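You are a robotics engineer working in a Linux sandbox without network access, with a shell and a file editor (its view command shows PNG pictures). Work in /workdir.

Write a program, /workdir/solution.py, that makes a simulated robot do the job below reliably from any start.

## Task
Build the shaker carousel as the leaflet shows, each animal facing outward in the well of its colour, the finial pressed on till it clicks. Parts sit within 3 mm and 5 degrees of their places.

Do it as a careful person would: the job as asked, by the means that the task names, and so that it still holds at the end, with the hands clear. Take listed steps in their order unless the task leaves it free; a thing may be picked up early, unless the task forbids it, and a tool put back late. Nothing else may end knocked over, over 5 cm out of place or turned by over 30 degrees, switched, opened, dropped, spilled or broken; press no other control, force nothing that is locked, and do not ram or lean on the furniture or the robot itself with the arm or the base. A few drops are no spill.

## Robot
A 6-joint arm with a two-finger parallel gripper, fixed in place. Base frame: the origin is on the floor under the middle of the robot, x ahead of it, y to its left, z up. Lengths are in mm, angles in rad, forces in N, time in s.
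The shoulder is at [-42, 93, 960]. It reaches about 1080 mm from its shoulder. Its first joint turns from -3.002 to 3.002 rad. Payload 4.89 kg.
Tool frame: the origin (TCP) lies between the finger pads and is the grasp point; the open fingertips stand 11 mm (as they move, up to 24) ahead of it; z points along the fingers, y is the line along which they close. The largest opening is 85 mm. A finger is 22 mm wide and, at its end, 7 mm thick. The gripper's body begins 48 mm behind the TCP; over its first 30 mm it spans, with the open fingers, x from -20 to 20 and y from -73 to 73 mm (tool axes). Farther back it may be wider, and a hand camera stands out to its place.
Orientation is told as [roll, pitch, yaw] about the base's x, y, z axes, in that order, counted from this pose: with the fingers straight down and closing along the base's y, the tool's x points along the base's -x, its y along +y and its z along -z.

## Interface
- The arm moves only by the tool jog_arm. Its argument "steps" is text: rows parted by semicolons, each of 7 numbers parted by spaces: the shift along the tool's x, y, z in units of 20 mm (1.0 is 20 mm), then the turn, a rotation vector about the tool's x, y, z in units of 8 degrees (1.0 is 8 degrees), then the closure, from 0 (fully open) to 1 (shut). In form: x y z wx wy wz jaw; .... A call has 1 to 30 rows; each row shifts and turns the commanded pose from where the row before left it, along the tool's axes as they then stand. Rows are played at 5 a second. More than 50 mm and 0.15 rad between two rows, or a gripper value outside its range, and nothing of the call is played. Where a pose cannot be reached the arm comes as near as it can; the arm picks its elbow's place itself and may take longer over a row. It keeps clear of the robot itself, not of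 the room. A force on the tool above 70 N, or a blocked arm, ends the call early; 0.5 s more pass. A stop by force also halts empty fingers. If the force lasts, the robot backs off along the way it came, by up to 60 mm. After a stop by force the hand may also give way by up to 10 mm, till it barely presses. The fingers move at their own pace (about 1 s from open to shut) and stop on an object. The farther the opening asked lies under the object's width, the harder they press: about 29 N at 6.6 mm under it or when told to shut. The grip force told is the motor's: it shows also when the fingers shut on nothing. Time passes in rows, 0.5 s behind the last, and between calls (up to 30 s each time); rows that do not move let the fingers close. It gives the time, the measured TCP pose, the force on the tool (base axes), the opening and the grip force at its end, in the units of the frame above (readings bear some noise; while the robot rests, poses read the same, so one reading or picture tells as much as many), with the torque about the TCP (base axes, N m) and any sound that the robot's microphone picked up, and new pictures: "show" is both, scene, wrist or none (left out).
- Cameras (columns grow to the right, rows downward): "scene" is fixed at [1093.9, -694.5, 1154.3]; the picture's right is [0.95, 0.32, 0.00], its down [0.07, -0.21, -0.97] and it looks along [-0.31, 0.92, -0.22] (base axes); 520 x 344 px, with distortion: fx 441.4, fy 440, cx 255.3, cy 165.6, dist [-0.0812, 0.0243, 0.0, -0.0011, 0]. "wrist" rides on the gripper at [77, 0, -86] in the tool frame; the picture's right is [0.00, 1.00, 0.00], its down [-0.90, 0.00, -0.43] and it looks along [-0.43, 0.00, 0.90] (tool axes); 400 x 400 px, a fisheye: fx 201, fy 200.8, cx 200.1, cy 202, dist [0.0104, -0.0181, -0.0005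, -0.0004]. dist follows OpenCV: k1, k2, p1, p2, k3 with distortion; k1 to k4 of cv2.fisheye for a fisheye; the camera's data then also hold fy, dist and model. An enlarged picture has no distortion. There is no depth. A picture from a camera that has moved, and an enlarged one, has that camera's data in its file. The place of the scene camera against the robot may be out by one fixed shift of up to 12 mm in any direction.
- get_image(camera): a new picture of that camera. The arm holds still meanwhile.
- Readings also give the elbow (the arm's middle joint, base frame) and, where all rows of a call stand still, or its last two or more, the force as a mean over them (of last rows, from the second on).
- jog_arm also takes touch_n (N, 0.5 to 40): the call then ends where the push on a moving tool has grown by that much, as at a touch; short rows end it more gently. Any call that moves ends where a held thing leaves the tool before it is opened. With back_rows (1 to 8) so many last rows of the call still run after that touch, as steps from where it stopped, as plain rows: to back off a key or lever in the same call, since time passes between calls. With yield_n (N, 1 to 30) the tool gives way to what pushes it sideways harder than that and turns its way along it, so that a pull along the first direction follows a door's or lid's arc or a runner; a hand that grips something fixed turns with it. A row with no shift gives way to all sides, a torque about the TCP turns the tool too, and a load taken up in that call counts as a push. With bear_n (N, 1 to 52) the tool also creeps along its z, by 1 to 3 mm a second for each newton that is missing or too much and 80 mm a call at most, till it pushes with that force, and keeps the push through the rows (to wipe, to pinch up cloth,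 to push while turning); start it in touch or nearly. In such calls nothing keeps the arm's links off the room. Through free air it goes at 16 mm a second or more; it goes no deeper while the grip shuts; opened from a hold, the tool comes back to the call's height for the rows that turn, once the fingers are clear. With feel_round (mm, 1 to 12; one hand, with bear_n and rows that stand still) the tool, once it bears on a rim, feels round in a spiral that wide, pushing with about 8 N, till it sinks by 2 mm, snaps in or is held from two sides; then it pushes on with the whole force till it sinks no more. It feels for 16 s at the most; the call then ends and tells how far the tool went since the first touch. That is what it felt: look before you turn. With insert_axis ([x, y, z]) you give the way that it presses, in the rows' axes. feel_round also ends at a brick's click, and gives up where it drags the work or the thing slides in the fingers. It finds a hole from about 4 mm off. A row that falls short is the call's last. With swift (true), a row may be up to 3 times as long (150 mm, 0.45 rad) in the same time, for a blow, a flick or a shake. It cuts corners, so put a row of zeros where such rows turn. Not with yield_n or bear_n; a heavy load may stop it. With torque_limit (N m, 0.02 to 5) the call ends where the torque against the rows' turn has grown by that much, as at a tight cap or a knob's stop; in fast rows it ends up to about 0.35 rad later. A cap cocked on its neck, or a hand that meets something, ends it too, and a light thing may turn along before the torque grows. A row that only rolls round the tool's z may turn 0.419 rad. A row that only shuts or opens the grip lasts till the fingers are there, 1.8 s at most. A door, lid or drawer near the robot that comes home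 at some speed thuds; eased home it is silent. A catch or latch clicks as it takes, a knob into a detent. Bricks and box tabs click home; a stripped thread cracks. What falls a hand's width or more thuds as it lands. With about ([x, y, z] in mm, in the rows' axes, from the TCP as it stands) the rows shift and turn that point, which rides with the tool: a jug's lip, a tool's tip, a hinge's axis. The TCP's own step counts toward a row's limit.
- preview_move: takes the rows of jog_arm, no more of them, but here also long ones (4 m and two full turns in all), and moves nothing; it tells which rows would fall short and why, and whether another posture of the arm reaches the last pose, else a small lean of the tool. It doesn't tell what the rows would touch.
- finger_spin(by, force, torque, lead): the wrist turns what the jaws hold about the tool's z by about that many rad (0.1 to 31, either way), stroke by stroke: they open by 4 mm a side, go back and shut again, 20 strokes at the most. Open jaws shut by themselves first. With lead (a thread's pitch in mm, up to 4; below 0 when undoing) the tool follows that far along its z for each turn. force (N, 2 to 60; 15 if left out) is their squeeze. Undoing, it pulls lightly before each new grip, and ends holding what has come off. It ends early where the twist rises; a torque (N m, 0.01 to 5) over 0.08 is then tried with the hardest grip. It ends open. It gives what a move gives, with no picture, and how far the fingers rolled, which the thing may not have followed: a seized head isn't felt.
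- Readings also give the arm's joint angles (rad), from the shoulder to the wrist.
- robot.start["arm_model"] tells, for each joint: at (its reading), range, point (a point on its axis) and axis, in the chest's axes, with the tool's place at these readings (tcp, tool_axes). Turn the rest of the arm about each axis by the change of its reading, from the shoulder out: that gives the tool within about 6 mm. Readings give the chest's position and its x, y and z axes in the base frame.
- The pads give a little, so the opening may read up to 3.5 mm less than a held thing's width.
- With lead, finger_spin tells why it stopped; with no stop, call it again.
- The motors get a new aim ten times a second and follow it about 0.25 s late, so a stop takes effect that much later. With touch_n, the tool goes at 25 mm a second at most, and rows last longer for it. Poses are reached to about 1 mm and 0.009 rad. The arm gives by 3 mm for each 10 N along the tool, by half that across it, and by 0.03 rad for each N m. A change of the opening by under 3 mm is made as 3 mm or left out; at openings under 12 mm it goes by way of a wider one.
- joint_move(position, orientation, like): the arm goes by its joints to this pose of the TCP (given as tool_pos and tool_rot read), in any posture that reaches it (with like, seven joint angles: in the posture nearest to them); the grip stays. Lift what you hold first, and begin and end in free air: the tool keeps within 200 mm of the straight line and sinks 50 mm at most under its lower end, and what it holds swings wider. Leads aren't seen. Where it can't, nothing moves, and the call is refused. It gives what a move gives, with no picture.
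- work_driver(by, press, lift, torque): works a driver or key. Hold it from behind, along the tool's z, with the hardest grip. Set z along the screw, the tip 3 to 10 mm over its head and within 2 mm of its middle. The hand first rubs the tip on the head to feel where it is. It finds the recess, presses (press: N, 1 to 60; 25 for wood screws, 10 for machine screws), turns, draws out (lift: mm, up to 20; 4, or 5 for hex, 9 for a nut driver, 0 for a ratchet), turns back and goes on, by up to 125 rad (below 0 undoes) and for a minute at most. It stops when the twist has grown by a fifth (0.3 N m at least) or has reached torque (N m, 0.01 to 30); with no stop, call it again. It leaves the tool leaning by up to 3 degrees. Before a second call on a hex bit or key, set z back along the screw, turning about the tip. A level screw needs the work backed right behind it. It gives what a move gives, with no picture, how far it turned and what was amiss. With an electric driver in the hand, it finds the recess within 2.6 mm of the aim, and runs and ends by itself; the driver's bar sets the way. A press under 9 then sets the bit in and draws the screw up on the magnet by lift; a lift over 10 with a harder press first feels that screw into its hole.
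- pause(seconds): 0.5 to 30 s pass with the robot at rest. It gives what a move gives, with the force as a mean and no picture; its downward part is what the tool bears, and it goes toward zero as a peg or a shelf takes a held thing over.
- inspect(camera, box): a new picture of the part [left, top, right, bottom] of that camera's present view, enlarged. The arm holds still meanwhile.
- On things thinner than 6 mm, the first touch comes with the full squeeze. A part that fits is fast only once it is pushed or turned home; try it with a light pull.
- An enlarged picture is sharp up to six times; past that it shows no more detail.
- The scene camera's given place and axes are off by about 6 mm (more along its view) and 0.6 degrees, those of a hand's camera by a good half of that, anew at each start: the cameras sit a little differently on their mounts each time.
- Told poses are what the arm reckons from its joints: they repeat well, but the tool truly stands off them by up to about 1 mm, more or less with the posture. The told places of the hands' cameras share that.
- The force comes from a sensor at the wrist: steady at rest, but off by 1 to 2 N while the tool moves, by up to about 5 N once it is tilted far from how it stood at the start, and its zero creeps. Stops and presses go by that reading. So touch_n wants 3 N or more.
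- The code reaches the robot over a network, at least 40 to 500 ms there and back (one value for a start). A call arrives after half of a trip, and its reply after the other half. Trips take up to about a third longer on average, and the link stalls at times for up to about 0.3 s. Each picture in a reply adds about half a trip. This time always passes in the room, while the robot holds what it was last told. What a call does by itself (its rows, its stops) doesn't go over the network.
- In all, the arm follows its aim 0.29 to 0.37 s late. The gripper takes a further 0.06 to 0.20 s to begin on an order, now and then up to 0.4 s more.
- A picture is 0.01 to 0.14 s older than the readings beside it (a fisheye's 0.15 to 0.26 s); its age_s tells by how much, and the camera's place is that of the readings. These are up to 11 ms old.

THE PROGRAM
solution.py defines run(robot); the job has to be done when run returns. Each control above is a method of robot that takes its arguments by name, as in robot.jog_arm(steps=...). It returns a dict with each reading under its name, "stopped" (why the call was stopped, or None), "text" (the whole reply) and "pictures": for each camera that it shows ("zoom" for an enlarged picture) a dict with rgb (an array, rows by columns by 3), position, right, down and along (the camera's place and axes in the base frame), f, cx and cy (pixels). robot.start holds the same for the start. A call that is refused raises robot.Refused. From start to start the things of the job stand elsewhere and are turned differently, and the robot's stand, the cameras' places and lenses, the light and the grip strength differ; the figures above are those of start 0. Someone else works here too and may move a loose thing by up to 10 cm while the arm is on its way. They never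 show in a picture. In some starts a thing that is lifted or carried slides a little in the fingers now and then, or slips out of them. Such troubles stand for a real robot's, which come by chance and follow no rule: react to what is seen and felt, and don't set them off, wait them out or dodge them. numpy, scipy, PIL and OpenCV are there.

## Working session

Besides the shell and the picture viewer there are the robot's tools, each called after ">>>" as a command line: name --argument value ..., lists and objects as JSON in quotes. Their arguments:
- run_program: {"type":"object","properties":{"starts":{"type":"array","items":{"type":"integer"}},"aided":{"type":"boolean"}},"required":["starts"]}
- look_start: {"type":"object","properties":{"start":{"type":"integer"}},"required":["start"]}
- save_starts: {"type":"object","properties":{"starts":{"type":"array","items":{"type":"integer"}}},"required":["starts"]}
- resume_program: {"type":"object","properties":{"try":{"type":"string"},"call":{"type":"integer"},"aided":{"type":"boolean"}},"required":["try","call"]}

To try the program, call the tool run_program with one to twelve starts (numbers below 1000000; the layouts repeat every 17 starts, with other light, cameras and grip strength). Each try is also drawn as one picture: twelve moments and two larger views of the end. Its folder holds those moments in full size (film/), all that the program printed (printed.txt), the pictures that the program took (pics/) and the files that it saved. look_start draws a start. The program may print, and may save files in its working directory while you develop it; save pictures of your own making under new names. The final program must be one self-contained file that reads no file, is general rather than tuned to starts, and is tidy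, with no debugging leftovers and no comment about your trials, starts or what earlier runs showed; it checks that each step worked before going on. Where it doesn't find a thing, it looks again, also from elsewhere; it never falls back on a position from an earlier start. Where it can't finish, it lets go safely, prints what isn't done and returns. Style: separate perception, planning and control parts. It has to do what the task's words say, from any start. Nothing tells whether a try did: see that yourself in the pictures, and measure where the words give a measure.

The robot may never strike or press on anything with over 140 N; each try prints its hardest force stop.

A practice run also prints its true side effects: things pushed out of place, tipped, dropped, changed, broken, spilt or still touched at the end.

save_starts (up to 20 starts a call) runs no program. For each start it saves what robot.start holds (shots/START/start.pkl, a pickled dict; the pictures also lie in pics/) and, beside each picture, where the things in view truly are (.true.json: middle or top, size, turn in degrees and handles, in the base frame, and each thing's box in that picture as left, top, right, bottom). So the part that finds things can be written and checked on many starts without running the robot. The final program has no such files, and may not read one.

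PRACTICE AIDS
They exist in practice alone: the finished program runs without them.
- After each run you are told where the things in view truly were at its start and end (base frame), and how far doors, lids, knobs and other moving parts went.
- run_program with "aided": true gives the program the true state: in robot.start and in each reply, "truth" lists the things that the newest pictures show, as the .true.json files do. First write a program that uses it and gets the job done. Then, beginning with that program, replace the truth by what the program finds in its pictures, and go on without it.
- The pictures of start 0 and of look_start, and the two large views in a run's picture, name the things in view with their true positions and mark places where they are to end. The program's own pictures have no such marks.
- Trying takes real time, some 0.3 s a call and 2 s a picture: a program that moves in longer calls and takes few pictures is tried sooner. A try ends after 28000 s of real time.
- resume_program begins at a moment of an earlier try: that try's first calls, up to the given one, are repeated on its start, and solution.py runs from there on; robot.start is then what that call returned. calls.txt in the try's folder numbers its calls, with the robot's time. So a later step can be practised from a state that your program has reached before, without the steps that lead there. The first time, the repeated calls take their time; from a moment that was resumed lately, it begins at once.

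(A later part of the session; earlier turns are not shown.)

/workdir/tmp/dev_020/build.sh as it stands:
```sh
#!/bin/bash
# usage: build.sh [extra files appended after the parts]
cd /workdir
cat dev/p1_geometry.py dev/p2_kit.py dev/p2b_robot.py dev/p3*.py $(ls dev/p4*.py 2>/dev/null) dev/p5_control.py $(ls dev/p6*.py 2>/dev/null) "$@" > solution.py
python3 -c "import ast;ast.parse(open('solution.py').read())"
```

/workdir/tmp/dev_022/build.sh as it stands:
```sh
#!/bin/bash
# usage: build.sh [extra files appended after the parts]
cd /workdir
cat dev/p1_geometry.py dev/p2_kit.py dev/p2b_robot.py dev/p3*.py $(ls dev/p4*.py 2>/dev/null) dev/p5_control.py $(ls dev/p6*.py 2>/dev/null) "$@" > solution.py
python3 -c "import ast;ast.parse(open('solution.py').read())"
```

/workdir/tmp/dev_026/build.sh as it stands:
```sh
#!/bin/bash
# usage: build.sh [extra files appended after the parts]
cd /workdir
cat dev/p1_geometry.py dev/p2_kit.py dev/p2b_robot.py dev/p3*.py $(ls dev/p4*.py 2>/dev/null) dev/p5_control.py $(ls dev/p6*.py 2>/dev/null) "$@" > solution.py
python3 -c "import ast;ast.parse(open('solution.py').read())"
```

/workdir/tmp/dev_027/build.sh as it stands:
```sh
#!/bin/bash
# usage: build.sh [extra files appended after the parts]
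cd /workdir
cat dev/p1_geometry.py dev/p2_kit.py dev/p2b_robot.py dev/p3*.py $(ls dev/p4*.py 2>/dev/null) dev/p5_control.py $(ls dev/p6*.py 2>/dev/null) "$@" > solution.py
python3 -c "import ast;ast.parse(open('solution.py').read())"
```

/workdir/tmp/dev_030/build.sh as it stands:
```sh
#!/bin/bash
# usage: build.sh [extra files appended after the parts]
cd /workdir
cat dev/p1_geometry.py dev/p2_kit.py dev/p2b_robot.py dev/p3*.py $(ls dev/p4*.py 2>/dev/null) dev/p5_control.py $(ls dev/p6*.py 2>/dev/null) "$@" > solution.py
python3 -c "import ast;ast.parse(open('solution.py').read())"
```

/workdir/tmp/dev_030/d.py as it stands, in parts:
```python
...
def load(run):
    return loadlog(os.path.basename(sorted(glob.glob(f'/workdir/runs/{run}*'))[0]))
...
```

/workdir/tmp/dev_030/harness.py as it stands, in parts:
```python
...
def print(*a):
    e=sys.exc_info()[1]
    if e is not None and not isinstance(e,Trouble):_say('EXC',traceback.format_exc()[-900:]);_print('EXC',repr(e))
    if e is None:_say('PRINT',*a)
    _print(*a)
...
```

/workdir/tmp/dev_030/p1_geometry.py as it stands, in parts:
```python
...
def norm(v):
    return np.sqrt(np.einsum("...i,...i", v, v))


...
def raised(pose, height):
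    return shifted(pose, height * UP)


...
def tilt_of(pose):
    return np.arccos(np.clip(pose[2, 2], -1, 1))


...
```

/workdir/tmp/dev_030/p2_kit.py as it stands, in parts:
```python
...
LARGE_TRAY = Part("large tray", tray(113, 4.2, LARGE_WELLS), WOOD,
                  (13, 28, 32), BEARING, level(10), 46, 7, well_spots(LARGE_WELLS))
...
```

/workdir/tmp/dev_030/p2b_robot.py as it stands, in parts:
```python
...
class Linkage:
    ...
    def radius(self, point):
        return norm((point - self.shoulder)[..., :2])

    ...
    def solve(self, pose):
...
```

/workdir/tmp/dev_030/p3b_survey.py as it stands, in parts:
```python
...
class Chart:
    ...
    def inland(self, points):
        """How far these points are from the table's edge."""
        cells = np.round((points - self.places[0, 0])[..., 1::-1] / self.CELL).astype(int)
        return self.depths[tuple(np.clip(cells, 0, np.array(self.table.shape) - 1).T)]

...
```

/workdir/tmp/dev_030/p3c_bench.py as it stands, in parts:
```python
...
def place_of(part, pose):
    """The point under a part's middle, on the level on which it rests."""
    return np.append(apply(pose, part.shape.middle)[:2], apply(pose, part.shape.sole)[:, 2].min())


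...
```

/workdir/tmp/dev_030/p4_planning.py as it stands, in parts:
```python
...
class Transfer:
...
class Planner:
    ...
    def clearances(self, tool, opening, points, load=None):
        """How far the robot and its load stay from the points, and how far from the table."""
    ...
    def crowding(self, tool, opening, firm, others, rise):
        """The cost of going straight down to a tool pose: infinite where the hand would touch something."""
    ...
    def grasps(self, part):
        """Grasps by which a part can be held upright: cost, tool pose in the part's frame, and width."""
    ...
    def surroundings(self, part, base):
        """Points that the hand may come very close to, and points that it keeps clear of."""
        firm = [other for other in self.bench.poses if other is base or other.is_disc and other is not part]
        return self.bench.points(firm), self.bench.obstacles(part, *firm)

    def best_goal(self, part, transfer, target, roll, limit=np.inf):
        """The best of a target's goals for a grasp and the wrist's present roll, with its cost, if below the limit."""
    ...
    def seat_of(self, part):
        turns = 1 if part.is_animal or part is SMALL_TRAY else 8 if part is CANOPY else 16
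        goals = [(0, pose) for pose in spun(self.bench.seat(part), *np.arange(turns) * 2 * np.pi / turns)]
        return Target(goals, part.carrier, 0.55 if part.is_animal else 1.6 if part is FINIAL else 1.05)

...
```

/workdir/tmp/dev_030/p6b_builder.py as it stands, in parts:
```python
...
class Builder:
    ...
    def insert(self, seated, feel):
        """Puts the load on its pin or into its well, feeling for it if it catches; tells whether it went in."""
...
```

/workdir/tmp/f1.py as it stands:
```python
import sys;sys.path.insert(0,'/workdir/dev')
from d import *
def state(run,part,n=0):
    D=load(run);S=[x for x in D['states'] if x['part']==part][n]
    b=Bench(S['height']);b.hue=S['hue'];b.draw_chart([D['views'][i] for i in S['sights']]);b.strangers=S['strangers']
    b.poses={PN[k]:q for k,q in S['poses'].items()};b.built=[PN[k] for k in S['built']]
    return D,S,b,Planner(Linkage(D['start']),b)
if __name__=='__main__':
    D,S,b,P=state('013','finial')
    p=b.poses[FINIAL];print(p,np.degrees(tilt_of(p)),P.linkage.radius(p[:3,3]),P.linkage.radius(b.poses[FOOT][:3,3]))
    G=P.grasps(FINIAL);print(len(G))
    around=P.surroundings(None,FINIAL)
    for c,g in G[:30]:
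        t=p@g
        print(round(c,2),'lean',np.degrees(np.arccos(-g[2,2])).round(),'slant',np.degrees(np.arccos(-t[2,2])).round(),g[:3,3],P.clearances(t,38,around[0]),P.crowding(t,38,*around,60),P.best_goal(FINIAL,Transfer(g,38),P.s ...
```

>>> run_program --starts '[227,228,229,230,231,232,233,234,235,236,237,238]' --aided true

```text
start 227: the program ran to its end; ended at 1081 s after 535 calls; force stops 0; side effects: none; picture: runs/031_start227/film.png
truly, at the start (base frame, mm): carousel foot middle [517.0, 624.0, 778.0], turned -47.0 degrees; brass bearing middle [294.0, 664.0, 745.0], turned -130.0 degrees; large tray middle [392.0, 891.0, 754.0], turned 52.0 degrees; hen shaker middle [450.0, 474.0, 771.0], turned 67.0 degrees; pig shaker middle [758.0, 368.0, 761.0], turned -40.0 degrees; fox shaker middle [546.0, 320.0, 778.0], turned 114.0 degrees; rabbit shaker middle [576.0, 408.0, 776.0], turned -28.0 degrees; bear shaker middle [792.0, 194.0, 775.0], turned 160.0 degrees; owl shaker middle [734.0, 265.0, 774.0], turned 25.0 degrees; cat shaker middle [869.0, 325.0, 778.0], turned -124.0 degrees; thick column middle [108.0, 877.0, 796.0], turned 151.0 degrees; small tray middle [752.0, 537.0, 754.0], turned -45.0 degrees; hen shaker middle [668.0, 335.0, 771.0], turned 133.0 degrees; owl shaker middle [622.0, 791.0, 774.0], turned -34.0 degrees; dog shaker middle [687.0, 433.0, 778.0], turned 133.0 degrees; bear shaker middle [797.0, 308.0, 775.0], turned -102.0 degrees
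truly, at the end (base frame, mm): carousel foot middle [517.0, 624.0, 778.0], turned -47.0 degrees; large tray middle [517.0, 625.0, 784.0], turned 46.0 degrees; hen shaker middle [577.0, 565.0, 807.0], turned 45.0 degrees; pig shaker middle [602.0, 635.0, 797.0], turned 99.0 degrees; fox shaker middle [561.0, 697.0, 814.0], turned 148.0 degrees; bear shaker middle [437.0, 652.0, 811.0], turned -109.0 degrees; owl shaker middle [444.0, 578.0, 810.0], turned -57.0 degrees; cat shaker middle [508.0, 541.0, 814.0], turned -6.0 degrees; thick column middle [516.0, 624.0, 854.0], turned 106.0 degrees; small tray middle [517.0, 625.0, 878.0], turned 46.0 degrees; hen shaker middle [554.0, 587.0, 901.0], turned 45.0 degrees; owl shaker middle [554.0, 663.0, 904.0], turned 136.0 degrees; dog shaker middle [479.0, 661.0, 908.0], turned -134.0 degrees; bear shaker middle [479.0, 586.0, 905.0], turned -44.0 degrees; thin column middle [517.0, 625.0, 946.0], turned -98.0 degrees; striped roof middle [516.0, 625.0, 973.0], turned 90.0 degrees
Setback: the blue rabbit does not sit right.
The carousel is built and the finial has clicked.

start 228: the program ran to its end; ended at 1523 s after 631 calls; force stops 0; side effects: none; picture: runs/031_start228/film.png
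truly, at the start (base frame, mm): carousel foot middle [601.0, 101.0, 778.0], turned 71.0 degrees; brass bearing middle [854.0, 204.0, 745.0], turned -132.0 degrees; large tray middle [831.0, 377.0, 754.0], turned 177.0 degrees; hen shaker middle [653.0, -239.0, 771.0], turned 129.0 degrees; pig shaker middle [891.0, -123.0, 761.0], turned -97.0 degrees; fox shaker middle [656.0, -317.0, 778.0], turned 63.0 degrees; rabbit shaker middle [496.0, -63.0, 776.0], turned -26.0 degrees; bear shaker middle [500.0, -361.0, 775.0], turned 83.0 degrees; owl shaker middle [598.0, -70.0, 774.0], turned -11.0 degrees; cat shaker middle [544.0, -168.0, 778.0], turned -130.0 degrees; thick column middle [568.0, 489.0, 796.0], turned -133.0 degrees; small tray middle [853.0, 14.0, 754.0], turned 104.0 degrees; hen shaker middle [556.0, -272.0, 771.0], turned 100.0 degrees; owl shaker middle [763.0, -135.0, 774.0], turned 104.0 degrees; dog shaker middle [479.0, -127.0, 778.0], turned -2.0 degrees; bear shaker middle [855.0, -190.0, 775.0], turned 130.0 degrees
truly, at the end (base frame, mm): carousel foot middle [601.0, 101.0, 778.0], turned 71.0 degrees; large tray middle [601.0, 101.0, 784.0], turned 159.0 degrees; hen shaker middle [631.0, 179.0, 807.0], turned 159.0 degrees; pig shaker middle [558.0, 175.0, 797.0], turned -150.0 degrees; fox shaker middle [517.0, 113.0, 814.0], turned -98.0 degrees; rabbit shaker middle [540.0, 43.0, 812.0], turned -47.0 degrees; bear shaker middle [608.0, 16.0, 811.0], turned 5.0 degrees; owl shaker middle [672.0, 53.0, 810.0], turned 56.0 degrees; cat shaker middle [681.0, 126.0, 814.0], turned 107.0 degrees; thick column middle [601.0, 101.0, 854.0], turned -178.0 degrees; small tray middle [601.0, 101.0, 878.0], turned 159.0 degrees; hen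 shaker middle [620.0, 150.0, 901.0], turned 159.0 degrees; owl shaker middle [550.0, 120.0, 904.0], turned -110.0 degrees; dog shaker middle [583.0, 51.0, 908.0], turned -21.0 degrees; bear shaker middle [650.0, 82.0, 905.0], turned 69.0 degrees; thin column middle [601.0, 101.0, 946.0], turned -120.0 degrees
Setback: the black cat has slid down in the fingers.
Setting it down as it is: the black cat has slid down in the fingers.
Setback: the thick column has slid down in the fingers.
Setting it down as it is: the thick column has slid down in the fingers.
Setback: the finial has slipped out of the fingers.
The carousel is built and the finial has clicked.

start 229: the program ran to its end; ended at 1032 s after 492 calls; force stops 0; side effects: none; picture: runs/031_start229/film.png
truly, at the start (base frame, mm): carousel foot middle [451.0, 520.0, 778.0], turned -27.0 degrees; brass bearing middle [112.0, 857.0, 745.0], turned -27.0 degrees; large tray middle [356.0, 843.0, 754.0], turned -50.0 degrees; hen shaker middle [591.0, 225.0, 771.0], turned 75.0 degrees; pig shaker middle [867.0, 138.0, 761.0], turned 83.0 degrees; fox shaker middle [729.0, 186.0, 778.0], turned -1.0 degrees; rabbit shaker middle [795.0, 328.0, 776.0], turned 133.0 degrees; bear shaker middle [606.0, 383.0, 775.0], turned -31.0 degrees; owl shaker middle [551.0, 346.0, 774.0], turned -152.0 degrees; cat shaker middle [663.0, 437.0, 778.0], turned 71.0 degrees; thick column middle [225.0, 645.0, 796.0], turned -158.0 degrees; small tray middle [748.0, 550.0, 754.0], turned -35.0 degrees; hen shaker middle [718.0, 278.0, 771.0], turned 151.0 degrees; owl shaker middle [699.0, 359.0, 774.0], turned 95.0 degrees; dog shaker middle [812.0, 219.0, 778.0], turned 135.0 degrees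; bear shaker middle [545.0, 682.0, 775.0], turned 2.0 degrees
truly, at the end (base frame, mm): carousel foot middle [451.0, 520.0, 778.0], turned -27.0 degrees; large tray middle [451.0, 520.0, 784.0], turned -67.0 degrees; hen shaker middle [372.0, 487.0, 807.0], turned -68.0 degrees; pig shaker middle [428.0, 438.0, 797.0], turned -16.0 degrees; fox shaker middle [500.0, 451.0, 814.0], turned 36.0 degrees; rabbit shaker middle [534.0, 516.0, 812.0], turned 86.0 degrees; bear shaker middle [508.0, 584.0, 811.0], turned 139.0 degrees; owl shaker middle [436.0, 604.0, 810.0], turned -169.0 degrees; cat shaker middle [377.0, 561.0, 814.0], turned -120.0 degrees; thick column middle [451.0, 520.0, 854.0], turned -179.0 degrees; small tray middle [451.0, 521.0, 878.0], turned -67.0 degrees; hen shaker middle [402.0, 501.0, 901.0], turned -67.0 degrees; owl shaker middle [471.0, 471.0, 904.0], turned 23.0 degrees; dog shaker middle [499.0, 541.0, 908.0], turned 112.0 degrees; bear shaker middle [431.0, 570.0, 905.0], turned -158.0 degrees; thin column middle [451.0, 520.0, 946.0], turned -61.0 degrees
Setback: the thick column has slid down in the fingers.
Setting it down as it is: the thick column has slid down in the fingers.
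The carousel is built and the finial has clicked.

start 230: the program ran to its end; ended at 849 s after 447 calls; force stops 0; side effects: none; picture: runs/031_start230/film.png
truly, at the start (base frame, mm): carousel foot middle [580.0, 460.0, 778.0], turned -41.0 degrees; brass bearing middle [375.0, 505.0, 745.0], turned -80.0 degrees; large tray middle [521.0, 750.0, 754.0], turned -134.0 degrees; hen shaker middle [695.0, 668.0, 771.0], turned -55.0 degrees; pig shaker middle [764.0, 356.0, 761.0], turned -8.0 degrees; fox shaker middle [726.0, 85.0, 778.0], turned -108.0 degrees; rabbit shaker middle [912.0, 279.0, 776.0], turned -127.0 degrees; bear shaker middle [1031.0, 168.0, 775.0], turned 72.0 degrees; owl shaker middle [852.0, 20.0, 774.0], turned -157.0 degrees; cat shaker middle [826.0, 275.0, 778.0], turned 172.0 degrees; thick column middle [258.0, 691.0, 796.0], turned -72.0 degrees; small tray middle [862.0, 493.0, 754.0], turned -41.0 degrees; hen shaker middle [698.0, 193.0, 771.0], turned 158.0 degrees; owl shaker middle [931.0, 191.0, 774.0], turned 173.0 degrees; dog shaker middle [791.0, 209.0, 778.0], turned 93.0 degrees; bear shaker middle [654.0, 273.0, 775.0], turned -18.0 degrees
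truly, at the end (base frame, mm): carousel foot middle [580.0, 460.0, 778.0], turned -41.0 degrees; large tray middle [580.0, 460.0, 784.0], turned -153.0 degrees; hen shaker middle [540.0, 536.0, 807.0], turned -152.0 degrees; pig shaker middle [496.0, 476.0, 797.0], turned -100.0 degrees; fox shaker middle [514.0, 405.0, 814.0], turned -50.0 degrees; rabbit shaker middle [582.0, 376.0, 812.0], turned 2.0 degrees; bear shaker middle [647.0, 409.0, 811.0], turned 53.0 degrees; owl shaker middle [662.0, 480.0, 810.0], turned 105.0 degrees; cat shaker middle [615.0, 537.0, 814.0], turned 155.0 degrees; thick column middle [579.0, 460.0, 854.0], turned -113.0 degrees; small tray middle [580.0, 459.0, 878.0], turned -153.0 degrees; hen shaker middle [555.0, 506.0, 901.0], turned -153.0 degrees; owl shaker middle [532.0, 435.0, 904.0], turned -63.0 degrees; dog shaker middle [603.0, 413.0, 908.0], turned 27.0 degrees; bear shaker middle [626.0, 483.0, 905.0], turned 117.0 degrees; thin column middle [579.0, 460.0, 946.0], turned -57.0 degrees
The carousel is built and the finial has clicked.

start 231: the program ran to its end; ended at 1025 s after 514 calls; force stops 0; side effects: none; picture: runs/031_start231/film.png
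truly, at the start (base frame, mm): carousel foot middle [551.0, 538.0, 778.0], turned 138.0 degrees; large tray middle [461.0, 782.0, 754.0], turned -42.0 degrees; hen shaker middle [847.0, 193.0, 771.0], turned 135.0 degrees; pig shaker middle [828.0, 270.0, 761.0], turned -47.0 degrees; fox shaker middle [796.0, 162.0, 778.0], turned 136.0 degrees; rabbit shaker middle [825.0, 378.0, 776.0], turned 165.0 degrees; bear shaker middle [759.0, 258.0, 775.0], turned 135.0 degrees; owl shaker middle [640.0, 307.0, 774.0], turned -133.0 degrees; cat shaker middle [806.0, 657.0, 778.0], turned -5.0 degrees; thick column middle [250.0, 770.0, 796.0], turned 91.0 degrees; small tray middle [883.0, 532.0, 754.0], turned -37.0 degrees; hen shaker middle [694.0, 386.0, 771.0], turned -63.0 degrees; owl shaker middle [735.0, 709.0, 774.0], turned -47.0 degrees; dog shaker middle [727.0, 191.0, 778.0], turned 135.0 degrees; bear shaker middle [723.0, 597.0, 775.0], turned 146.0 degrees; thin column middle [364.0, 623.0, 794.0], turned -32.0 degrees
truly, at the end (base frame, mm): carousel foot middle [551.0, 538.0, 778.0], turned 138.0 degrees; large tray middle [551.0, 538.0, 784.0], turned -69.0 degrees; hen shaker middle [471.0, 508.0, 807.0], turned -69.0 degrees; pig shaker middle [525.0, 457.0, 797.0], turned -18.0 degrees; fox shaker middle [598.0, 468.0, 814.0], turned 34.0 degrees; rabbit shaker middle [635.0, 530.0, 812.0], turned 85.0 degrees; bear shaker middle [610.0, 600.0, 811.0], turned 136.0 degrees; owl shaker middle [539.0, 623.0, 810.0], turned -173.0 degrees; cat shaker middle [478.0, 582.0, 814.0], turned -120.0 degrees; thick column middle [551.0, 538.0, 854.0], turned 66.0 degrees; small tray middle [551.0, 539.0, 878.0], turned -70.0 degrees; hen shaker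 middle [502.0, 521.0, 901.0], turned -70.0 degrees; owl shaker middle [570.0, 488.0, 904.0], turned 21.0 degrees; dog shaker middle [600.0, 557.0, 908.0], turned 110.0 degrees; bear shaker middle [533.0, 589.0, 905.0], turned -160.0 degrees; thin column middle [551.0, 539.0, 946.0], turned -56.0 degrees
Setback: the fingers did not close on the yellow hen.
The carousel is built and the finial has clicked.

start 232: the program ran to its end; ended at 949 s after 480 calls; force stops 0; side effects: none; picture: runs/031_start232/film.png
truly, at the start (base frame, mm): carousel foot middle [479.0, 612.0, 778.0], turned -48.0 degrees; brass bearing middle [284.0, 731.0, 745.0], turned 154.0 degrees; large tray middle [377.0, 933.0, 754.0], turned 112.0 degrees; hen shaker middle [571.0, 410.0, 771.0], turned -48.0 degrees; pig shaker middle [512.0, 338.0, 761.0], turned 123.0 degrees; fox shaker middle [407.0, 458.0, 778.0], turned -66.0 degrees; rabbit shaker middle [767.0, 183.0, 776.0], turned -29.0 degrees; bear shaker middle [779.0, 270.0, 775.0], turned -27.0 degrees; owl shaker middle [655.0, 300.0, 774.0], turned -99.0 degrees; cat shaker middle [558.0, 284.0, 778.0], turned 15.0 degrees; thick column middle [346.0, 521.0, 796.0], turned -4.0 degrees; small tray middle [751.0, 532.0, 754.0], turned -59.0 degrees; hen shaker middle [668.0, 181.0, 771.0], turned -130.0 degrees; owl shaker middle [888.0, 303.0, 774.0], turned 115.0 degrees; dog shaker middle [606.0, 357.0, 778.0], turned 139.0 degrees; bear shaker middle [444.0, 383.0, 775.0], turned 35.0 degrees
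truly, at the end (base frame, mm): carousel foot middle [479.0, 612.0, 778.0], turned -48.0 degrees; large tray middle [479.0, 612.0, 784.0], turned 91.0 degrees; hen shaker middle [564.0, 614.0, 807.0], turned 92.0 degrees; pig shaker middle [531.0, 679.0, 797.0], turned 143.0 degrees; fox shaker middle [459.0, 694.0, 814.0], turned -166.0 degrees; rabbit shaker middle [402.0, 647.0, 812.0], turned -115.0 degrees; bear shaker middle [403.0, 574.0, 811.0], turned -64.0 degrees; owl shaker middle [461.0, 527.0, 810.0], turned -12.0 degrees; cat shaker middle [532.0, 547.0, 814.0], turned 39.0 degrees; thick column middle [479.0, 612.0, 854.0], turned -2.0 degrees; small tray middle [479.0, 612.0, 878.0], turned 91.0 degrees; hen shaker middle [531.0, 613.0, 901.0], turned 92.0 degrees; owl shaker middle [477.0, 666.0, 904.0], turned -179.0 degrees; dog shaker middle [427.0, 611.0, 908.0], turned -89.0 degrees; bear shaker middle [480.0, 559.0, 905.0], turned 1.0 degrees; thin column middle [479.0, 612.0, 946.0], turned -58.0 degrees
Setback: the pink pig cannot be put there as it is held.
The carousel is built and the finial has clicked.

start 233: the program ran to its end; ended at 616 s after 325 calls; force stops 0; side effects: none; picture: runs/031_start233/film.png
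truly, at the start (base frame, mm): carousel foot middle [540.0, 601.0, 778.0], turned -31.0 degrees; brass bearing middle [288.0, 807.0, 745.0], turned -163.0 degrees; large tray middle [461.0, 907.0, 754.0], turned -44.0 degrees; hen shaker middle [715.0, 213.0, 771.0], turned -66.0 degrees; pig shaker middle [627.0, 444.0, 761.0], turned 167.0 degrees; fox shaker middle [767.0, 351.0, 778.0], turned -45.0 degrees; rabbit shaker middle [758.0, 272.0, 776.0], turned 110.0 degrees; bear shaker middle [842.0, 324.0, 775.0], turned 152.0 degrees; owl shaker middle [635.0, 306.0, 774.0], turned -82.0 degrees; cat shaker middle [667.0, 374.0, 778.0], turned -87.0 degrees; thick column middle [658.0, 708.0, 796.0], turned 35.0 degrees; small tray middle [832.0, 558.0, 754.0], turned -49.0 degrees; hen shaker middle [823.0, 209.0, 771.0], turned -8.0 degrees; owl shaker middle [924.0, 229.0, 774.0], turned -25.0 degrees; dog shaker middle [450.0, 465.0, 778.0], turned 88.0 degrees; bear shaker middle [732.0, 472.0, 775.0], turned 2.0 degrees
truly, at the end (base frame, mm): carousel foot middle [540.0, 601.0, 778.0], turned -31.0 degrees; brass bearing middle [540.0, 602.0, 765.0], turned 173.0 degrees; large tray middle [452.0, 993.0, 754.0], turned -44.0 degrees; hen shaker middle [715.0, 213.0, 771.0], turned -66.0 degrees; pig shaker middle [627.0, 444.0, 761.0], turned 167.0 degrees; fox shaker middle [767.0, 351.0, 778.0], turned -45.0 degrees; rabbit shaker middle [758.0, 272.0, 776.0], turned 110.0 degrees; bear shaker middle [842.0, 324.0, 775.0], turned 152.0 degrees; owl shaker middle [635.0, 306.0, 774.0], turned -82.0 degrees; cat shaker middle [667.0, 374.0, 778.0], turned -87.0 degrees; thick column middle [658.0, 708.0, 796.0], turned 35.0 degrees; small tray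 middle [832.0, 558.0, 754.0], turned -49.0 degrees; hen shaker middle [823.0, 209.0, 771.0], turned -8.0 degrees; owl shaker middle [924.0, 229.0, 774.0], turned -25.0 degrees; dog shaker middle [450.0, 465.0, 778.0], turned 88.0 degrees; bear shaker middle [732.0, 472.0, 775.0], turned 2.0 degrees
Setback: the fingers did not close on the large tray.
Setback: the large tray cannot be taken.
Setback: the large tray cannot be taken.
Setback: the large tray cannot be taken.
Setback: the large tray cannot be taken.
Setback: the large tray cannot be taken.
Setback: the large tray cannot be taken.
Setback: the large tray cannot be taken.
Setback: the large tray cannot be taken.
Setback: the large tray cannot be taken.
Not done: the large tray, the white hen, the blue rabbit, the green owl, the pink pig, the brown bear, the black cat, the orange fox, the thick column, the small tray, the yellow hen, the red dog, the purple owl, the teal bear, the thin column, the canopy, the finial.

start 234: the program ran to its end; ended at 950 s after 470 calls; force stops 0; side effects: none; picture: runs/031_start234/film.png
truly, at the start (base frame, mm): carousel foot middle [747.0, 197.0, 778.0], turned 175.0 degrees; brass bearing middle [698.0, 674.0, 745.0], turned 10.0 degrees; large tray middle [815.0, 453.0, 754.0], turned -90.0 degrees; hen shaker middle [919.0, 246.0, 771.0], turned -133.0 degrees; pig shaker middle [687.0, -195.0, 761.0], turned 41.0 degrees; fox shaker middle [572.0, -147.0, 778.0], turned -169.0 degrees; rabbit shaker middle [738.0, 26.0, 776.0], turned -152.0 degrees; bear shaker middle [563.0, -42.0, 775.0], turned -129.0 degrees; owl shaker middle [903.0, -138.0, 774.0], turned 154.0 degrees; cat shaker middle [657.0, -325.0, 778.0], turned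 13.0 degrees; thick column middle [563.0, 187.0, 796.0], turned 10.0 degrees; small tray middle [890.0, -8.0, 754.0], turned -92.0 degrees; hen shaker middle [804.0, -131.0, 771.0], turned 107.0 degrees; owl shaker middle [607.0, 45.0, 774.0], turned -80.0 degrees; dog shaker middle [558.0, -320.0, 778.0], turned -66.0 degrees; bear shaker middle [680.0, -90.0, 775.0], turned -159.0 degrees
truly, at the end (base frame, mm): carousel foot middle [747.0, 197.0, 778.0], turned 175.0 degrees; large tray middle [747.0, 197.0, 784.0], turned -111.0 degrees; hen shaker middle [668.0, 227.0, 807.0], turned -111.0 degrees; pig shaker middle [674.0, 154.0, 797.0], turned -60.0 degrees; fox shaker middle [735.0, 114.0, 814.0], turned -7.0 degrees; rabbit shaker middle [805.0, 136.0, 812.0], turned 44.0 degrees; bear shaker middle [832.0, 204.0, 811.0], turned 95.0 degrees; owl shaker middle [795.0, 269.0, 810.0], turned 146.0 degrees; cat shaker middle [721.0, 278.0, 814.0], turned -162.0 degrees; thick column middle [747.0, 198.0, 854.0], turned 11.0 degrees; small tray middle [747.0, 198.0, 878.0], turned -111.0 degrees; hen shaker middle [698.0, 216.0, 901.0], turned -111.0 degrees; owl shaker middle [728.0, 147.0, 904.0], turned -22.0 degrees; dog shaker middle [795.0, 178.0, 908.0], turned 69.0 degrees; bear shaker middle [767.0, 248.0, 905.0], turned 158.0 degrees; thin column middle [747.0, 198.0, 946.0], turned -89.0 degrees
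The carousel is built and the finial has clicked.

start 235: the program ran to its end; ended at 1011 s after 506 calls; force stops 0; side effects: none; picture: runs/031_start235/film.png
truly, at the start (base frame, mm): carousel foot middle [471.0, 492.0, 778.0], turned 97.0 degrees; brass bearing middle [98.0, 796.0, 745.0], turned 24.0 degrees; large tray middle [291.0, 892.0, 754.0], turned -44.0 degrees; hen shaker middle [672.0, 610.0, 771.0], turned -108.0 degrees; pig shaker middle [873.0, 271.0, 761.0], turned 141.0 degrees; fox shaker middle [759.0, 188.0, 778.0], turned -93.0 degrees; rabbit shaker middle [555.0, 245.0, 776.0], turned 161.0 degrees; bear shaker middle [860.0, 150.0, 775.0], turned -21.0 degrees; owl shaker middle [714.0, 330.0, 774.0], turned 94.0 degrees; cat shaker middle [798.0, 116.0, 778.0], turned -117.0 degrees; thick column middle [295.0, 651.0, 796.0], turned 46.0 degrees; small tray middle [785.0, 452.0, 754.0], turned -50.0 degrees; hen shaker middle [580.0, 353.0, 771.0], turned -137.0 degrees; owl shaker middle [643.0, 401.0, 774.0], turned 90.0 degrees; dog shaker middle [644.0, 274.0, 778.0], turned 94.0 degrees; bear shaker middle [697.0, 235.0, 775.0], turned 28.0 degrees
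truly, at the end (base frame, mm): carousel foot middle [471.0, 492.0, 778.0], turned 97.0 degrees; large tray middle [471.0, 492.0, 784.0], turned -66.0 degrees; hen shaker middle [394.0, 457.0, 807.0], turned -66.0 degrees; pig shaker middle [450.0, 409.0, 797.0], turned -15.0 degrees; fox shaker middle [521.0, 424.0, 814.0], turned 37.0 degrees; rabbit shaker middle [555.0, 489.0, 812.0], turned 88.0 degrees; bear shaker middle [526.0, 557.0, 811.0], turned 140.0 degrees; owl shaker middle [455.0, 574.0, 810.0], turned -169.0 degrees; cat shaker middle [396.0, 531.0, 814.0], turned -117.0 degrees; thick column middle [472.0, 492.0, 854.0], turned 25.0 degrees; small tray middle [472.0, 492.0, 878.0], turned -66.0 degrees; hen shaker middle [424.0, 471.0, 901.0], turned -66.0 degrees; owl shaker middle [494.0, 443.0, 904.0], turned 24.0 degrees; dog shaker middle [519.0, 513.0, 908.0], turned 113.0 degrees; bear shaker middle [450.0, 541.0, 905.0], turned -156.0 degrees; thin column middle [471.0, 492.0, 946.0], turned -63.0 degrees
Setback: the orange fox has slid down in the fingers.
Setting it down as it is: the orange fox has slid down in the fingers.
The carousel is built and the finial has clicked.

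start 236: the program ran to its end; ended at 1194 s after 584 calls; force stops 0; side effects: none; picture: runs/031_start236/film.png
truly, at the start (base frame, mm): carousel foot middle [540.0, 639.0, 778.0], turned -40.0 degrees; brass bearing middle [352.0, 608.0, 745.0], turned -172.0 degrees; large tray middle [366.0, 904.0, 754.0], turned -122.0 degrees; hen shaker middle [759.0, 180.0, 771.0], turned -139.0 degrees; pig shaker middle [541.0, 422.0, 761.0], turned 153.0 degrees; fox shaker middle [840.0, 277.0, 778.0], turned 36.0 degrees; rabbit shaker middle [686.0, 447.0, 776.0], turned 100.0 degrees; bear shaker middle [942.0, 303.0, 775.0], turned 136.0 degrees; owl shaker middle [725.0, 253.0, 774.0], turned -61.0 degrees; cat shaker middle [635.0, 264.0, 778.0], turned -138.0 degrees; thick column middle [321.0, 685.0, 796.0], turned 55.0 degrees; small tray middle [781.0, 612.0, 754.0], turned -45.0 degrees; hen shaker middle [669.0, 329.0, 771.0], turned 44.0 degrees; owl shaker middle [629.0, 407.0, 774.0], turned -37.0 degrees; dog shaker middle [582.0, 482.0, 778.0], turned -41.0 degrees; bear shaker middle [694.0, 737.0, 775.0], turned 8.0 degrees
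truly, at the end (base frame, mm): carousel foot middle [540.0, 640.0, 778.0], turned -40.0 degrees; large tray middle [540.0, 640.0, 784.0], turned -136.0 degrees; hen shaker middle [481.0, 701.0, 807.0], turned -136.0 degrees; pig shaker middle [455.0, 631.0, 797.0], turned -84.0 degrees; fox shaker middle [494.0, 569.0, 814.0], turned -32.0 degrees; rabbit shaker middle [567.0, 561.0, 812.0], turned 20.0 degrees; bear shaker middle [620.0, 611.0, 811.0], turned 72.0 degrees; owl shaker middle [613.0, 685.0, 810.0], turned 122.0 degrees; cat shaker middle [551.0, 725.0, 814.0], turned 173.0 degrees; thick column middle [540.0, 640.0, 854.0], turned 30.0 degrees; small tray middle [540.0, 640.0, 878.0], turned -136.0 degrees; hen shaker middle [503.0, 678.0, 901.0], turned -135.0 degrees; owl shaker middle [502.0, 603.0, 904.0], turned -46.0 degrees; dog shaker middle [576.0, 602.0, 908.0], turned 44.0 degrees; bear shaker middle [579.0, 677.0, 905.0], turned 134.0 degrees; thin column middle [540.0, 641.0, 946.0], turned -60.0 degrees
Setback: something has come close to the green owl.
Setback: the thick column has slid down in the fingers.
Setting it down as it is: the thick column has slid down in the fingers.
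Setback: the fingers did not close on the thick column.
The carousel is built and the finial has clicked.

start 237: the program ran to its end; ended at 920 s after 449 calls; force stops 0; side effects: none; picture: runs/031_start237/film.png
truly, at the start (base frame, mm): carousel foot middle [566.0, 404.0, 778.0], turned -48.0 degrees; brass bearing middle [434.0, 487.0, 745.0], turned -97.0 degrees; large tray middle [511.0, 684.0, 754.0], turned -41.0 degrees; hen shaker middle [443.0, 317.0, 771.0], turned 180.0 degrees; pig shaker middle [896.0, 19.0, 761.0], turned 162.0 degrees; fox shaker middle [812.0, 88.0, 778.0], turned 50.0 degrees; rabbit shaker middle [754.0, 227.0, 776.0], turned -25.0 degrees; bear shaker middle [867.0, 124.0, 775.0], turned 47.0 degrees; owl shaker middle [691.0, 583.0, 774.0], turned -180.0 degrees; cat shaker middle [650.0, 169.0, 778.0], turned 169.0 degrees; thick column middle [356.0, 432.0, 796.0], turned 115.0 degrees; small tray middle [845.0, 383.0, 754.0], turned -40.0 degrees; hen shaker middle [754.0, 36.0, 771.0], turned 37.0 degrees; owl shaker middle [584.0, 219.0, 774.0], turned 107.0 degrees; dog shaker middle [689.0, 314.0, 778.0], turned 142.0 degrees; bear shaker middle [751.0, 142.0, 775.0], turned -36.0 degrees
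truly, at the end (base frame, mm): carousel foot middle [566.0, 404.0, 778.0], turned -49.0 degrees; large tray middle [566.0, 404.0, 784.0], turned -65.0 degrees; hen shaker middle [490.0, 367.0, 807.0], turned -65.0 degrees; pig shaker middle [547.0, 321.0, 797.0], turned -13.0 degrees; fox shaker middle [618.0, 337.0, 814.0], turned 37.0 degrees; rabbit shaker middle [650.0, 403.0, 812.0], turned 87.0 degrees; bear shaker middle [620.0, 469.0, 811.0], turned 141.0 degrees; owl shaker middle [547.0, 488.0, 810.0], turned -168.0 degrees; cat shaker middle [490.0, 441.0, 814.0], turned -117.0 degrees; thick column middle [566.0, 404.0, 854.0], turned 94.0 degrees; small tray middle [566.0, 404.0, 878.0], turned -65.0 degrees; hen shaker middle [517.0, 382.0, 901.0], turned -66.0 degrees; owl shaker middle [587.0, 356.0, 904.0], turned 25.0 degrees; dog shaker middle [614.0, 426.0, 908.0], turned 114.0 degrees; bear shaker middle [544.0, 453.0, 905.0], turned -156.0 degrees; thin column middle [565.0, 404.0, 946.0], turned -59.0 degrees
The carousel is built and the finial has clicked.

start 238: the program ran to its end; ended at 917 s after 465 calls; force stops 0; side effects: none; picture: runs/031_start238/film.png
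truly, at the start (base frame, mm): carousel foot middle [564.0, 636.0, 778.0], turned 134.0 degrees; brass bearing middle [353.0, 660.0, 745.0], turned -72.0 degrees; large tray middle [435.0, 831.0, 754.0], turned -45.0 degrees; hen shaker middle [651.0, 393.0, 771.0], turned -58.0 degrees; pig shaker middle [783.0, 450.0, 761.0], turned 55.0 degrees; fox shaker middle [769.0, 320.0, 778.0], turned 100.0 degrees; rabbit shaker middle [835.0, 206.0, 776.0], turned -57.0 degrees; bear shaker middle [650.0, 300.0, 775.0], turned 111.0 degrees; owl shaker middle [821.0, 366.0, 774.0], turned 113.0 degrees; cat shaker middle [485.0, 450.0, 778.0], turned -21.0 degrees; thick column middle [161.0, 805.0, 796.0], turned -113.0 degrees; small tray middle [842.0, 612.0, 754.0], turned -40.0 degrees; hen shaker middle [878.0, 411.0, 771.0], turned 88.0 degrees; owl shaker middle [746.0, 185.0, 774.0], turned 101.0 degrees; dog shaker middle [718.0, 280.0, 778.0], turned -52.0 degrees; bear shaker middle [823.0, 117.0, 775.0], turned 165.0 degrees
truly, at the end (base frame, mm): carousel foot middle [564.0, 636.0, 778.0], turned 134.0 degrees; large tray middle [564.0, 636.0, 784.0], turned -68.0 degrees; hen shaker middle [485.0, 605.0, 807.0], turned -68.0 degrees; pig shaker middle [539.0, 555.0, 797.0], turned -16.0 degrees; fox shaker middle [612.0, 567.0, 814.0], turned 35.0 degrees; rabbit shaker middle [648.0, 631.0, 812.0], turned 85.0 degrees; bear shaker middle [620.0, 698.0, 811.0], turned 138.0 degrees; owl shaker middle [550.0, 719.0, 810.0], turned -171.0 degrees; cat shaker middle [490.0, 678.0, 814.0], turned -119.0 degrees; thick column middle [564.0, 637.0, 854.0], turned -135.0 degrees; small tray middle [564.0, 637.0, 878.0], turned -68.0 degrees; hen shaker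 middle [516.0, 617.0, 901.0], turned -68.0 degrees; owl shaker middle [584.0, 589.0, 904.0], turned 22.0 degrees; dog shaker middle [612.0, 656.0, 908.0], turned 112.0 degrees; bear shaker middle [544.0, 687.0, 905.0], turned -158.0 degrees; thin column middle [564.0, 637.0, 946.0], turned -74.0 degrees
Setback: the fingers did not close on the brown bear.
The carousel is built and the finial has clicked.
```

```bash
cd /workdir; dev/lg 031_start233 "add large tray" 30; cat > tmp/h21.py <<'E'
import sys;sys.path.insert(0,'/workdir/tmp')
from f1 import *
D,S,b,P=state('031_start233','large tray',1);part=LARGE_TRAY
pose=b.poses[part];pl=place_of(part,pose)
print(pose.round(2),pl,P.linkage.radius(pl),b.chart.inland(pl),np.degrees(tilt_of(pose)),len(b.strangers), norm((b.strangers-pl)[:,:2]).min())
G=P.grasps(part);print(len(G))
around=P.surroundings(part,None)
for c,g,w in sorted(G,key=lambda e:e[0])[:20]:
    t=pose@g
    print(round(c,2),'lean',np.degrees(np.arccos(-g[2,2])).round(),g[:3,3].round(),np.round(P.clearances(t,48,around[0])),np.round(P.clearances(t,48,around[1])),P.crowding(t,48,*around,60),P.linkage.solve(t).span,P.linkage.solve(raised(t,60)).span,P.best_goal(part,Transfer(g,48),P.seat_of(part),0)[1])
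E
dev/build.sh; python3 tmp/h21.py
```

```text
[96 p39] === add large tray
[96 p39] transfer large tray ('lean 20 dir -165 open 48', [2.1, 0.6, 38.9])
[98 p40] measure_built foot sup 0.69 at [539.2 602. 739.8] d [ 0. -0.1 -0.3] rot [-0.1 -0. 0.1]
[101 p41] confirm large tray sup 0.65 at [459.7 906.9 739.6] d [ 0.1 -0.1 -0.3] rot [ 0. -0. -0.]
[101 p41] confirm large tray sup 0.65 at [459.7 907. 739.6] d [-0. 0.2 -0. ] rot [-0. -0. 0.]
[103 p41] jog_arm 6 touch_n=6 [459.5, 905.3, 778.4] F [-1.2, 0.7, 0.5] w 47.9 
[104 p41] TROUBLE the fingers did not close on the large tray
[126 p51] find_disc large tray sup 0.60 at [449.6 993.7 739.9] d [11.9 -0.5 -0.1] rot [-0. 0. 1.5]
[126 p51] find_disc large tray sup 0.12 at [855.3 861.3 739.9] d [11.6 9.1 -0. ] rot [ 0. -0. -1.4]
[129 p52] identify large tray sup 0.64 at [450.4 993.4 739.8] d [ 0.9 -0.3 -0.2] rot [-0. -0. 1.]
[129 p52] === add large tray
[129 p52] transfer large tray None
[129 p52] transfer large tray None
[129 p52] transfer large tray None
[131 p53] measure_built foot sup 0.70 at [539. 602.2 739.7] d [-0.2 0.2 -0. ] rot [-0. 0. 0.1]
[131 p53] TROUBLE the large tray cannot be taken
[153 p63] === add large tray
[153 p63] transfer large tray None
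[153 p63] transfer large tray None
[153 p63] transfer large tray None
[155 p64] measure_built foot sup 0.72 at [538.7 601.9 739.6] d [-0.3 -0.3 -0.1] rot [-0. 0. 0.2]
[155 p64] TROUBLE the large tray cannot be taken
[177 p74] === add large tray
[177 p74] transfer large tray None
[177 p74] transfer large tray None
[177 p74] transfer large tray None
[179 p75] measure_built foot sup 0.72 at [539.1 602. 739.7] d [0.3 0.1 0. ] rot [-0. 0.1 0.3]
[179 p75] TROUBLE the large tray cannot be taken
[201 p85] === add large tray
[201 p85] transfer large tray None
[[ -0.7    0.72  -0.   450.45]
 [ -0.72  -0.7    0.   993.42]
 [  0.     0.     1.   739.78]
 [  0.     0.     0.     1.  ]] [450.45 993.42 739.77] 1067.3542765655598 195.2434377898525 0.00015281594301098898 22064 147.2722694589418
14
3.48 lean 50.0 [ 9.  2. 37.] [30. 14.] [-42.  14.] inf 807.4309528409935 801.9130120848582 0.029357029992177538
3.49 lean 50.0 [ 8.  3. 37.] [30. 14.] [-42.  14.] inf 804.8760651781827 799.3683506881938 0.13061028315813647
3.5 lean 50.0 [ 8.  4. 37.] [30. 14.] [-27.  14.] inf 805.3101377988631 799.8975148406497 0.08050563269159647
3.77 lean 50.0 [ 8.  4. 37.] [30. 14.] [-27.  14.] inf 805.310137798863 799.8975148406496 0.23319210400273302
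4.0 lean 57.0 [10.  3. 35.] [28. -3.] [-38.  -3.] inf 803.4610916044413 795.3078297784866 0.03166402558575744
4.01 lean 57.0 [ 9.  4. 35.] [15. -3.] [-49.  -3.] inf 800.6270258640236 792.4674180605338 0.14109152032534952
4.02 lean 57.0 [ 9.  5. 35.] [13. -3.] [-24.  -3.] inf 801.1881949378613 793.1105468420418 0.08693015588901085
4.03 lean 57.0 [ 8.  6. 35.] [ 9. -3.] [-3. -3.] inf 804.9995014828079 797.0988990807837 0.031664025585757524
4.29 lean 57.0 [ 8.  6. 35.] [ 9. 14.] [-3. 14.] inf 804.9995014828079 797.0988990807837 0.30772035943491843
4.3 lean 57.0 [ 9.  5. 35.] [13. 14.] [-24.  14.] inf 801.1881949378612 793.1105468420417 0.340642151913806
4.52 lean 65.0 [11.  3. 33.] [  2. -20.] [-42. -20.] inf 805.7156803271976 794.8891321925055 0.03415615842001145
4.53 lean 65.0 [10.  4. 33.] [-19. -20.] [-49. -20.] inf 802.7123128494723 791.8606476893749 0.1488364946368554
4.53 lean 65.0 [10.  6. 33.] [-23. -20.] [-27. -20.] inf 803.5615272945613 792.7752574929459 0.09167976547151134
4.82 lean 65.0 [10.  6. 33.] [-23.  -3.] [-27.  -3.] inf 803.5615272945612 792.7752574929458 0.35068993364117584
```

View /workdir/runs/031_start233/film.png

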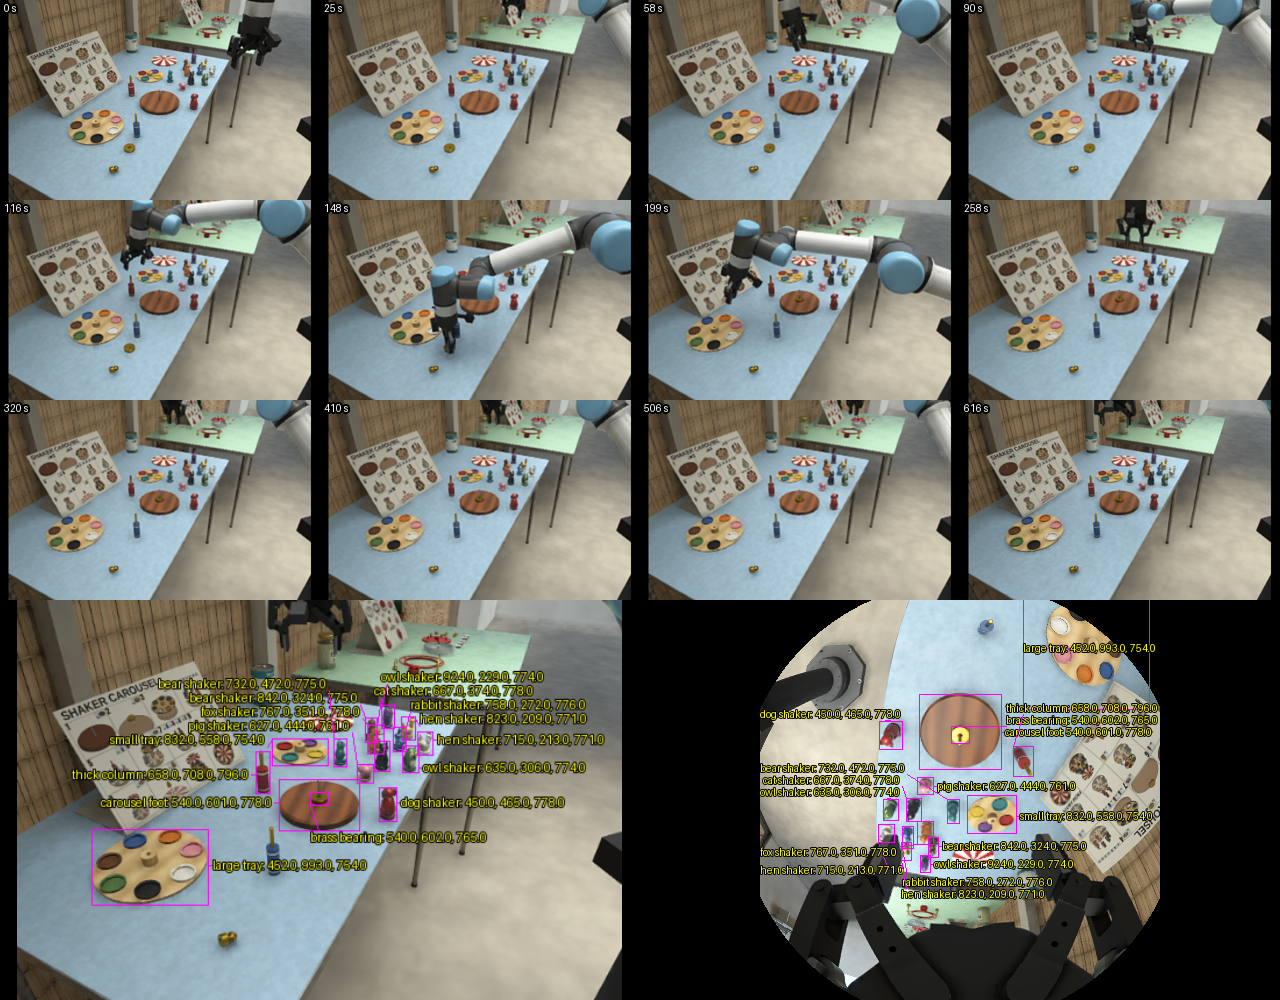

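```bash
cd /workdir; cat > tmp/h22.py <<'E'
import glob,pickle,numpy as np
R0={};M=[]
for f in sorted(glob.glob('runs/0[23]*/log.pkl')):
    try:D=pickle.load(open(f,'rb'))
    except Exception as e:continue
    st=D['start'];sh=np.array(st['chest position'])+st['arm_model']['point'][0]
    prev={}
    for k,S in enumerate(D['states']):
        for n,p in S['poses'].items():
            if n in S['built']:continue
            r=np.hypot(*(p[:2,3]-sh[:2]))
            if k==0 and S['part']=='bearing':R0.setdefault(n,[]).append(r)
            if n in prev and np.hypot(*(p[:2,3]-prev[n][:2,3]))>15 and np.hypot(*(p[:2,3]-prev[n][:2,3]))<110 and p[2,2]>.99 and p[2,3]<745:M.append((round(r),round(np.hypot(*(prev[n][:2,3]-sh[:2]))),n,f[5:17]))
            prev[n]=p
for n,r in R0.items():print(n,len(r),np.percentile(r,[0,50,90,100]).round())
print(len(M),sorted(M)[-16:])
print('out',sum(a>b for a,b,*_ in M),'far',[(a-b) for a,b,*_ in M if b>930])
E
python3 tmp/h22.py; python3 dev/acc.py 031; dev/sm 031 60
```

```text
large tray 74 [818. 916. 985. 991.]
small tray 74 [793. 888. 959. 994.]
canopy 74 [ 836. 1030. 1060. 1065.]
bearing 74 [594. 780. 900. 929.]
white hen 74 [496. 689. 895. 922.]
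blue rabbit 74 [440. 730. 887. 908.]
green owl 74 [543. 712. 855. 859.]
pink pig 74 [563. 790. 852. 857.]
brown bear 74 [504. 759. 933. 986.]
black cat 74 [512. 702. 854. 994.]
orange fox 74 [532. 723. 854. 874.]
thick column 74 [523. 710. 898. 927.]
yellow hen 74 [566. 694. 800. 916.]
red dog 74 [437. 687. 774. 807.]
purple owl 74 [548. 733. 963. 980.]
teal bear 74 [541. 774. 893. 973.]
thin column 74 [601. 747. 811. 815.]
finial 74 [610. 723. 888. 903.]
39 [(775, 694, 'thin column', '024_start44/'), (775, 723, 'orange fox', '031_start235'), (779, 734, 'thick column', '024_start40/'), (781, 732, 'green owl', '021_start48/'), (786, 694, 'yellow hen', '020_start40/'), (789, 823, 'brown bear', '025_start48/'), (826, 895, 'small tray', '028_start226'), (845, 881, 'small tray', '024_start42/'), (858, 876, 'small tray', '024_start40/'), (866, 921, 'white hen', '025_start43/'), (867, 840, 'pink pig', '022_start41/'), (872, 911, 'small tray', '024_start38/'), (897, 954, 'large tray', '027_start219'), (923, 959, 'small tray', '024_start35/'), (970, 929, 'bearing', '021_start47/'), (1067, 991, 'large tray', '031_start233')]
out 21 far [-36, -57, 76]
white hen    n11 true mean  0.0 sd 0.6 max 1.0 | meas-true -0.1 sd 0.4 | first-true  0.1 sd 0.4
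pink pig     n11 true mean  0.3 sd 0.7 max 1.6 | meas-true -0.2 sd 0.9 | first-true -0.1 sd 0.7
orange fox   n11 true mean  0.1 sd 0.6 max 1.1 | meas-true  0.1 sd 0.4 | first-true -0.2 sd 0.3
blue rabbit  n11 true mean -0.1 sd 1.2 max 2.3 | meas-true -0.1 sd 0.6 | first-true  0.6 sd 1.2
brown bear   n11 true mean  0.2 sd 0.8 max 2.3 | meas-true  0.0 sd 0.5 | first-true  0.2 sd 0.3
green owl    n11 true mean  0.0 sd 0.6 max 1.1 | meas-true -0.1 sd 0.4 | first-true  0.0 sd 0.4
black cat    n11 true mean -0.2 sd 0.6 max 1.6 | meas-true -0.0 sd 0.6 | first-true -0.0 sd 0.5
yellow hen   n11 true mean  0.0 sd 0.6 max 1.0 | meas-true  0.4 sd 0.9 | first-true  0.0 sd 0.5
purple owl   n11 true mean  0.1 sd 0.5 max 1.0 | meas-true -0.5 sd 0.4 | first-true -0.1 sd 0.3
red dog      n11 true mean -0.3 sd 0.4 max 1.0 | meas-true  0.9 sd 0.9 | first-true  0.2 sd 0.5
teal bear    n11 true mean -0.3 sd 0.4 max 1.0 | meas-true  0.2 sd 0.6 | first-true  0.2 sd 0.4
small tray   n11 true mean -0.1 sd 0.3 max 1.0 | meas-true  0.1 sd 0.3 | first-true  0.1 sd 0.3
carousel foot 11 off 0.0 z 778.0 778.0 tilt 0.0
brass bearing 10 off 1.0 z 765.0 765.0 tilt 0.0
large tray 11 off 1.0 z 784.0 784.0 tilt 0.0
thick column 11 off 1.0 z 854.0 854.0 tilt 0.0
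small tray 11 off 1.0 z 878.0 878.0 tilt 0.0
thin column 1 off 1.0 z 946.0 946.0 tilt 0.0
031_start227: 157 blue rabbit does not sit right;535 DONE;
031_start228: 215 black cat has slid down in the fingers;217 black cat has slid down in the fingers;293 thick column has slid down in the fingers;295 thick column has slid down in the fingers;489 finial slipped;631 DONE;
031_start229: 255 thick column has slid down in the fingers;257 thick column has slid down in the fingers;492 DONE;
031_start230: 447 DONE;
031_start231: 306 fingers did not close on the yellow hen;514 DONE;
031_start232: 172 pink pig cannot be put there as it is held;480 DONE;
031_start233: 104 fingers did not close on the large tray;131 large tray cannot be taken;155 large tray cannot be taken;179 large tray cannot be taken;203 large tray cannot be taken;227 large tray cannot be taken;251 large tray cannot be taken;275 large tray cannot be taken;299 large tray cannot be taken;323 large tray cannot be taken;325 PRINT Not done: the large tray, the white hen, the blue ;
031_start234: 470 DONE;
031_start235: 248 orange fox has slid down in the fingers;250 orange fox has slid down in the fingers;506 DONE;
031_start236: 155 TROUBLE something has come close to the green owl;278 thick column has slid down in the fingers;280 thick column has slid down in the fingers;316 fingers did not close on the thick column;584 DONE;
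031_start237: 449 DONE;
031_start238: 186 fingers did not close on the brown bear;465 DONE;
```

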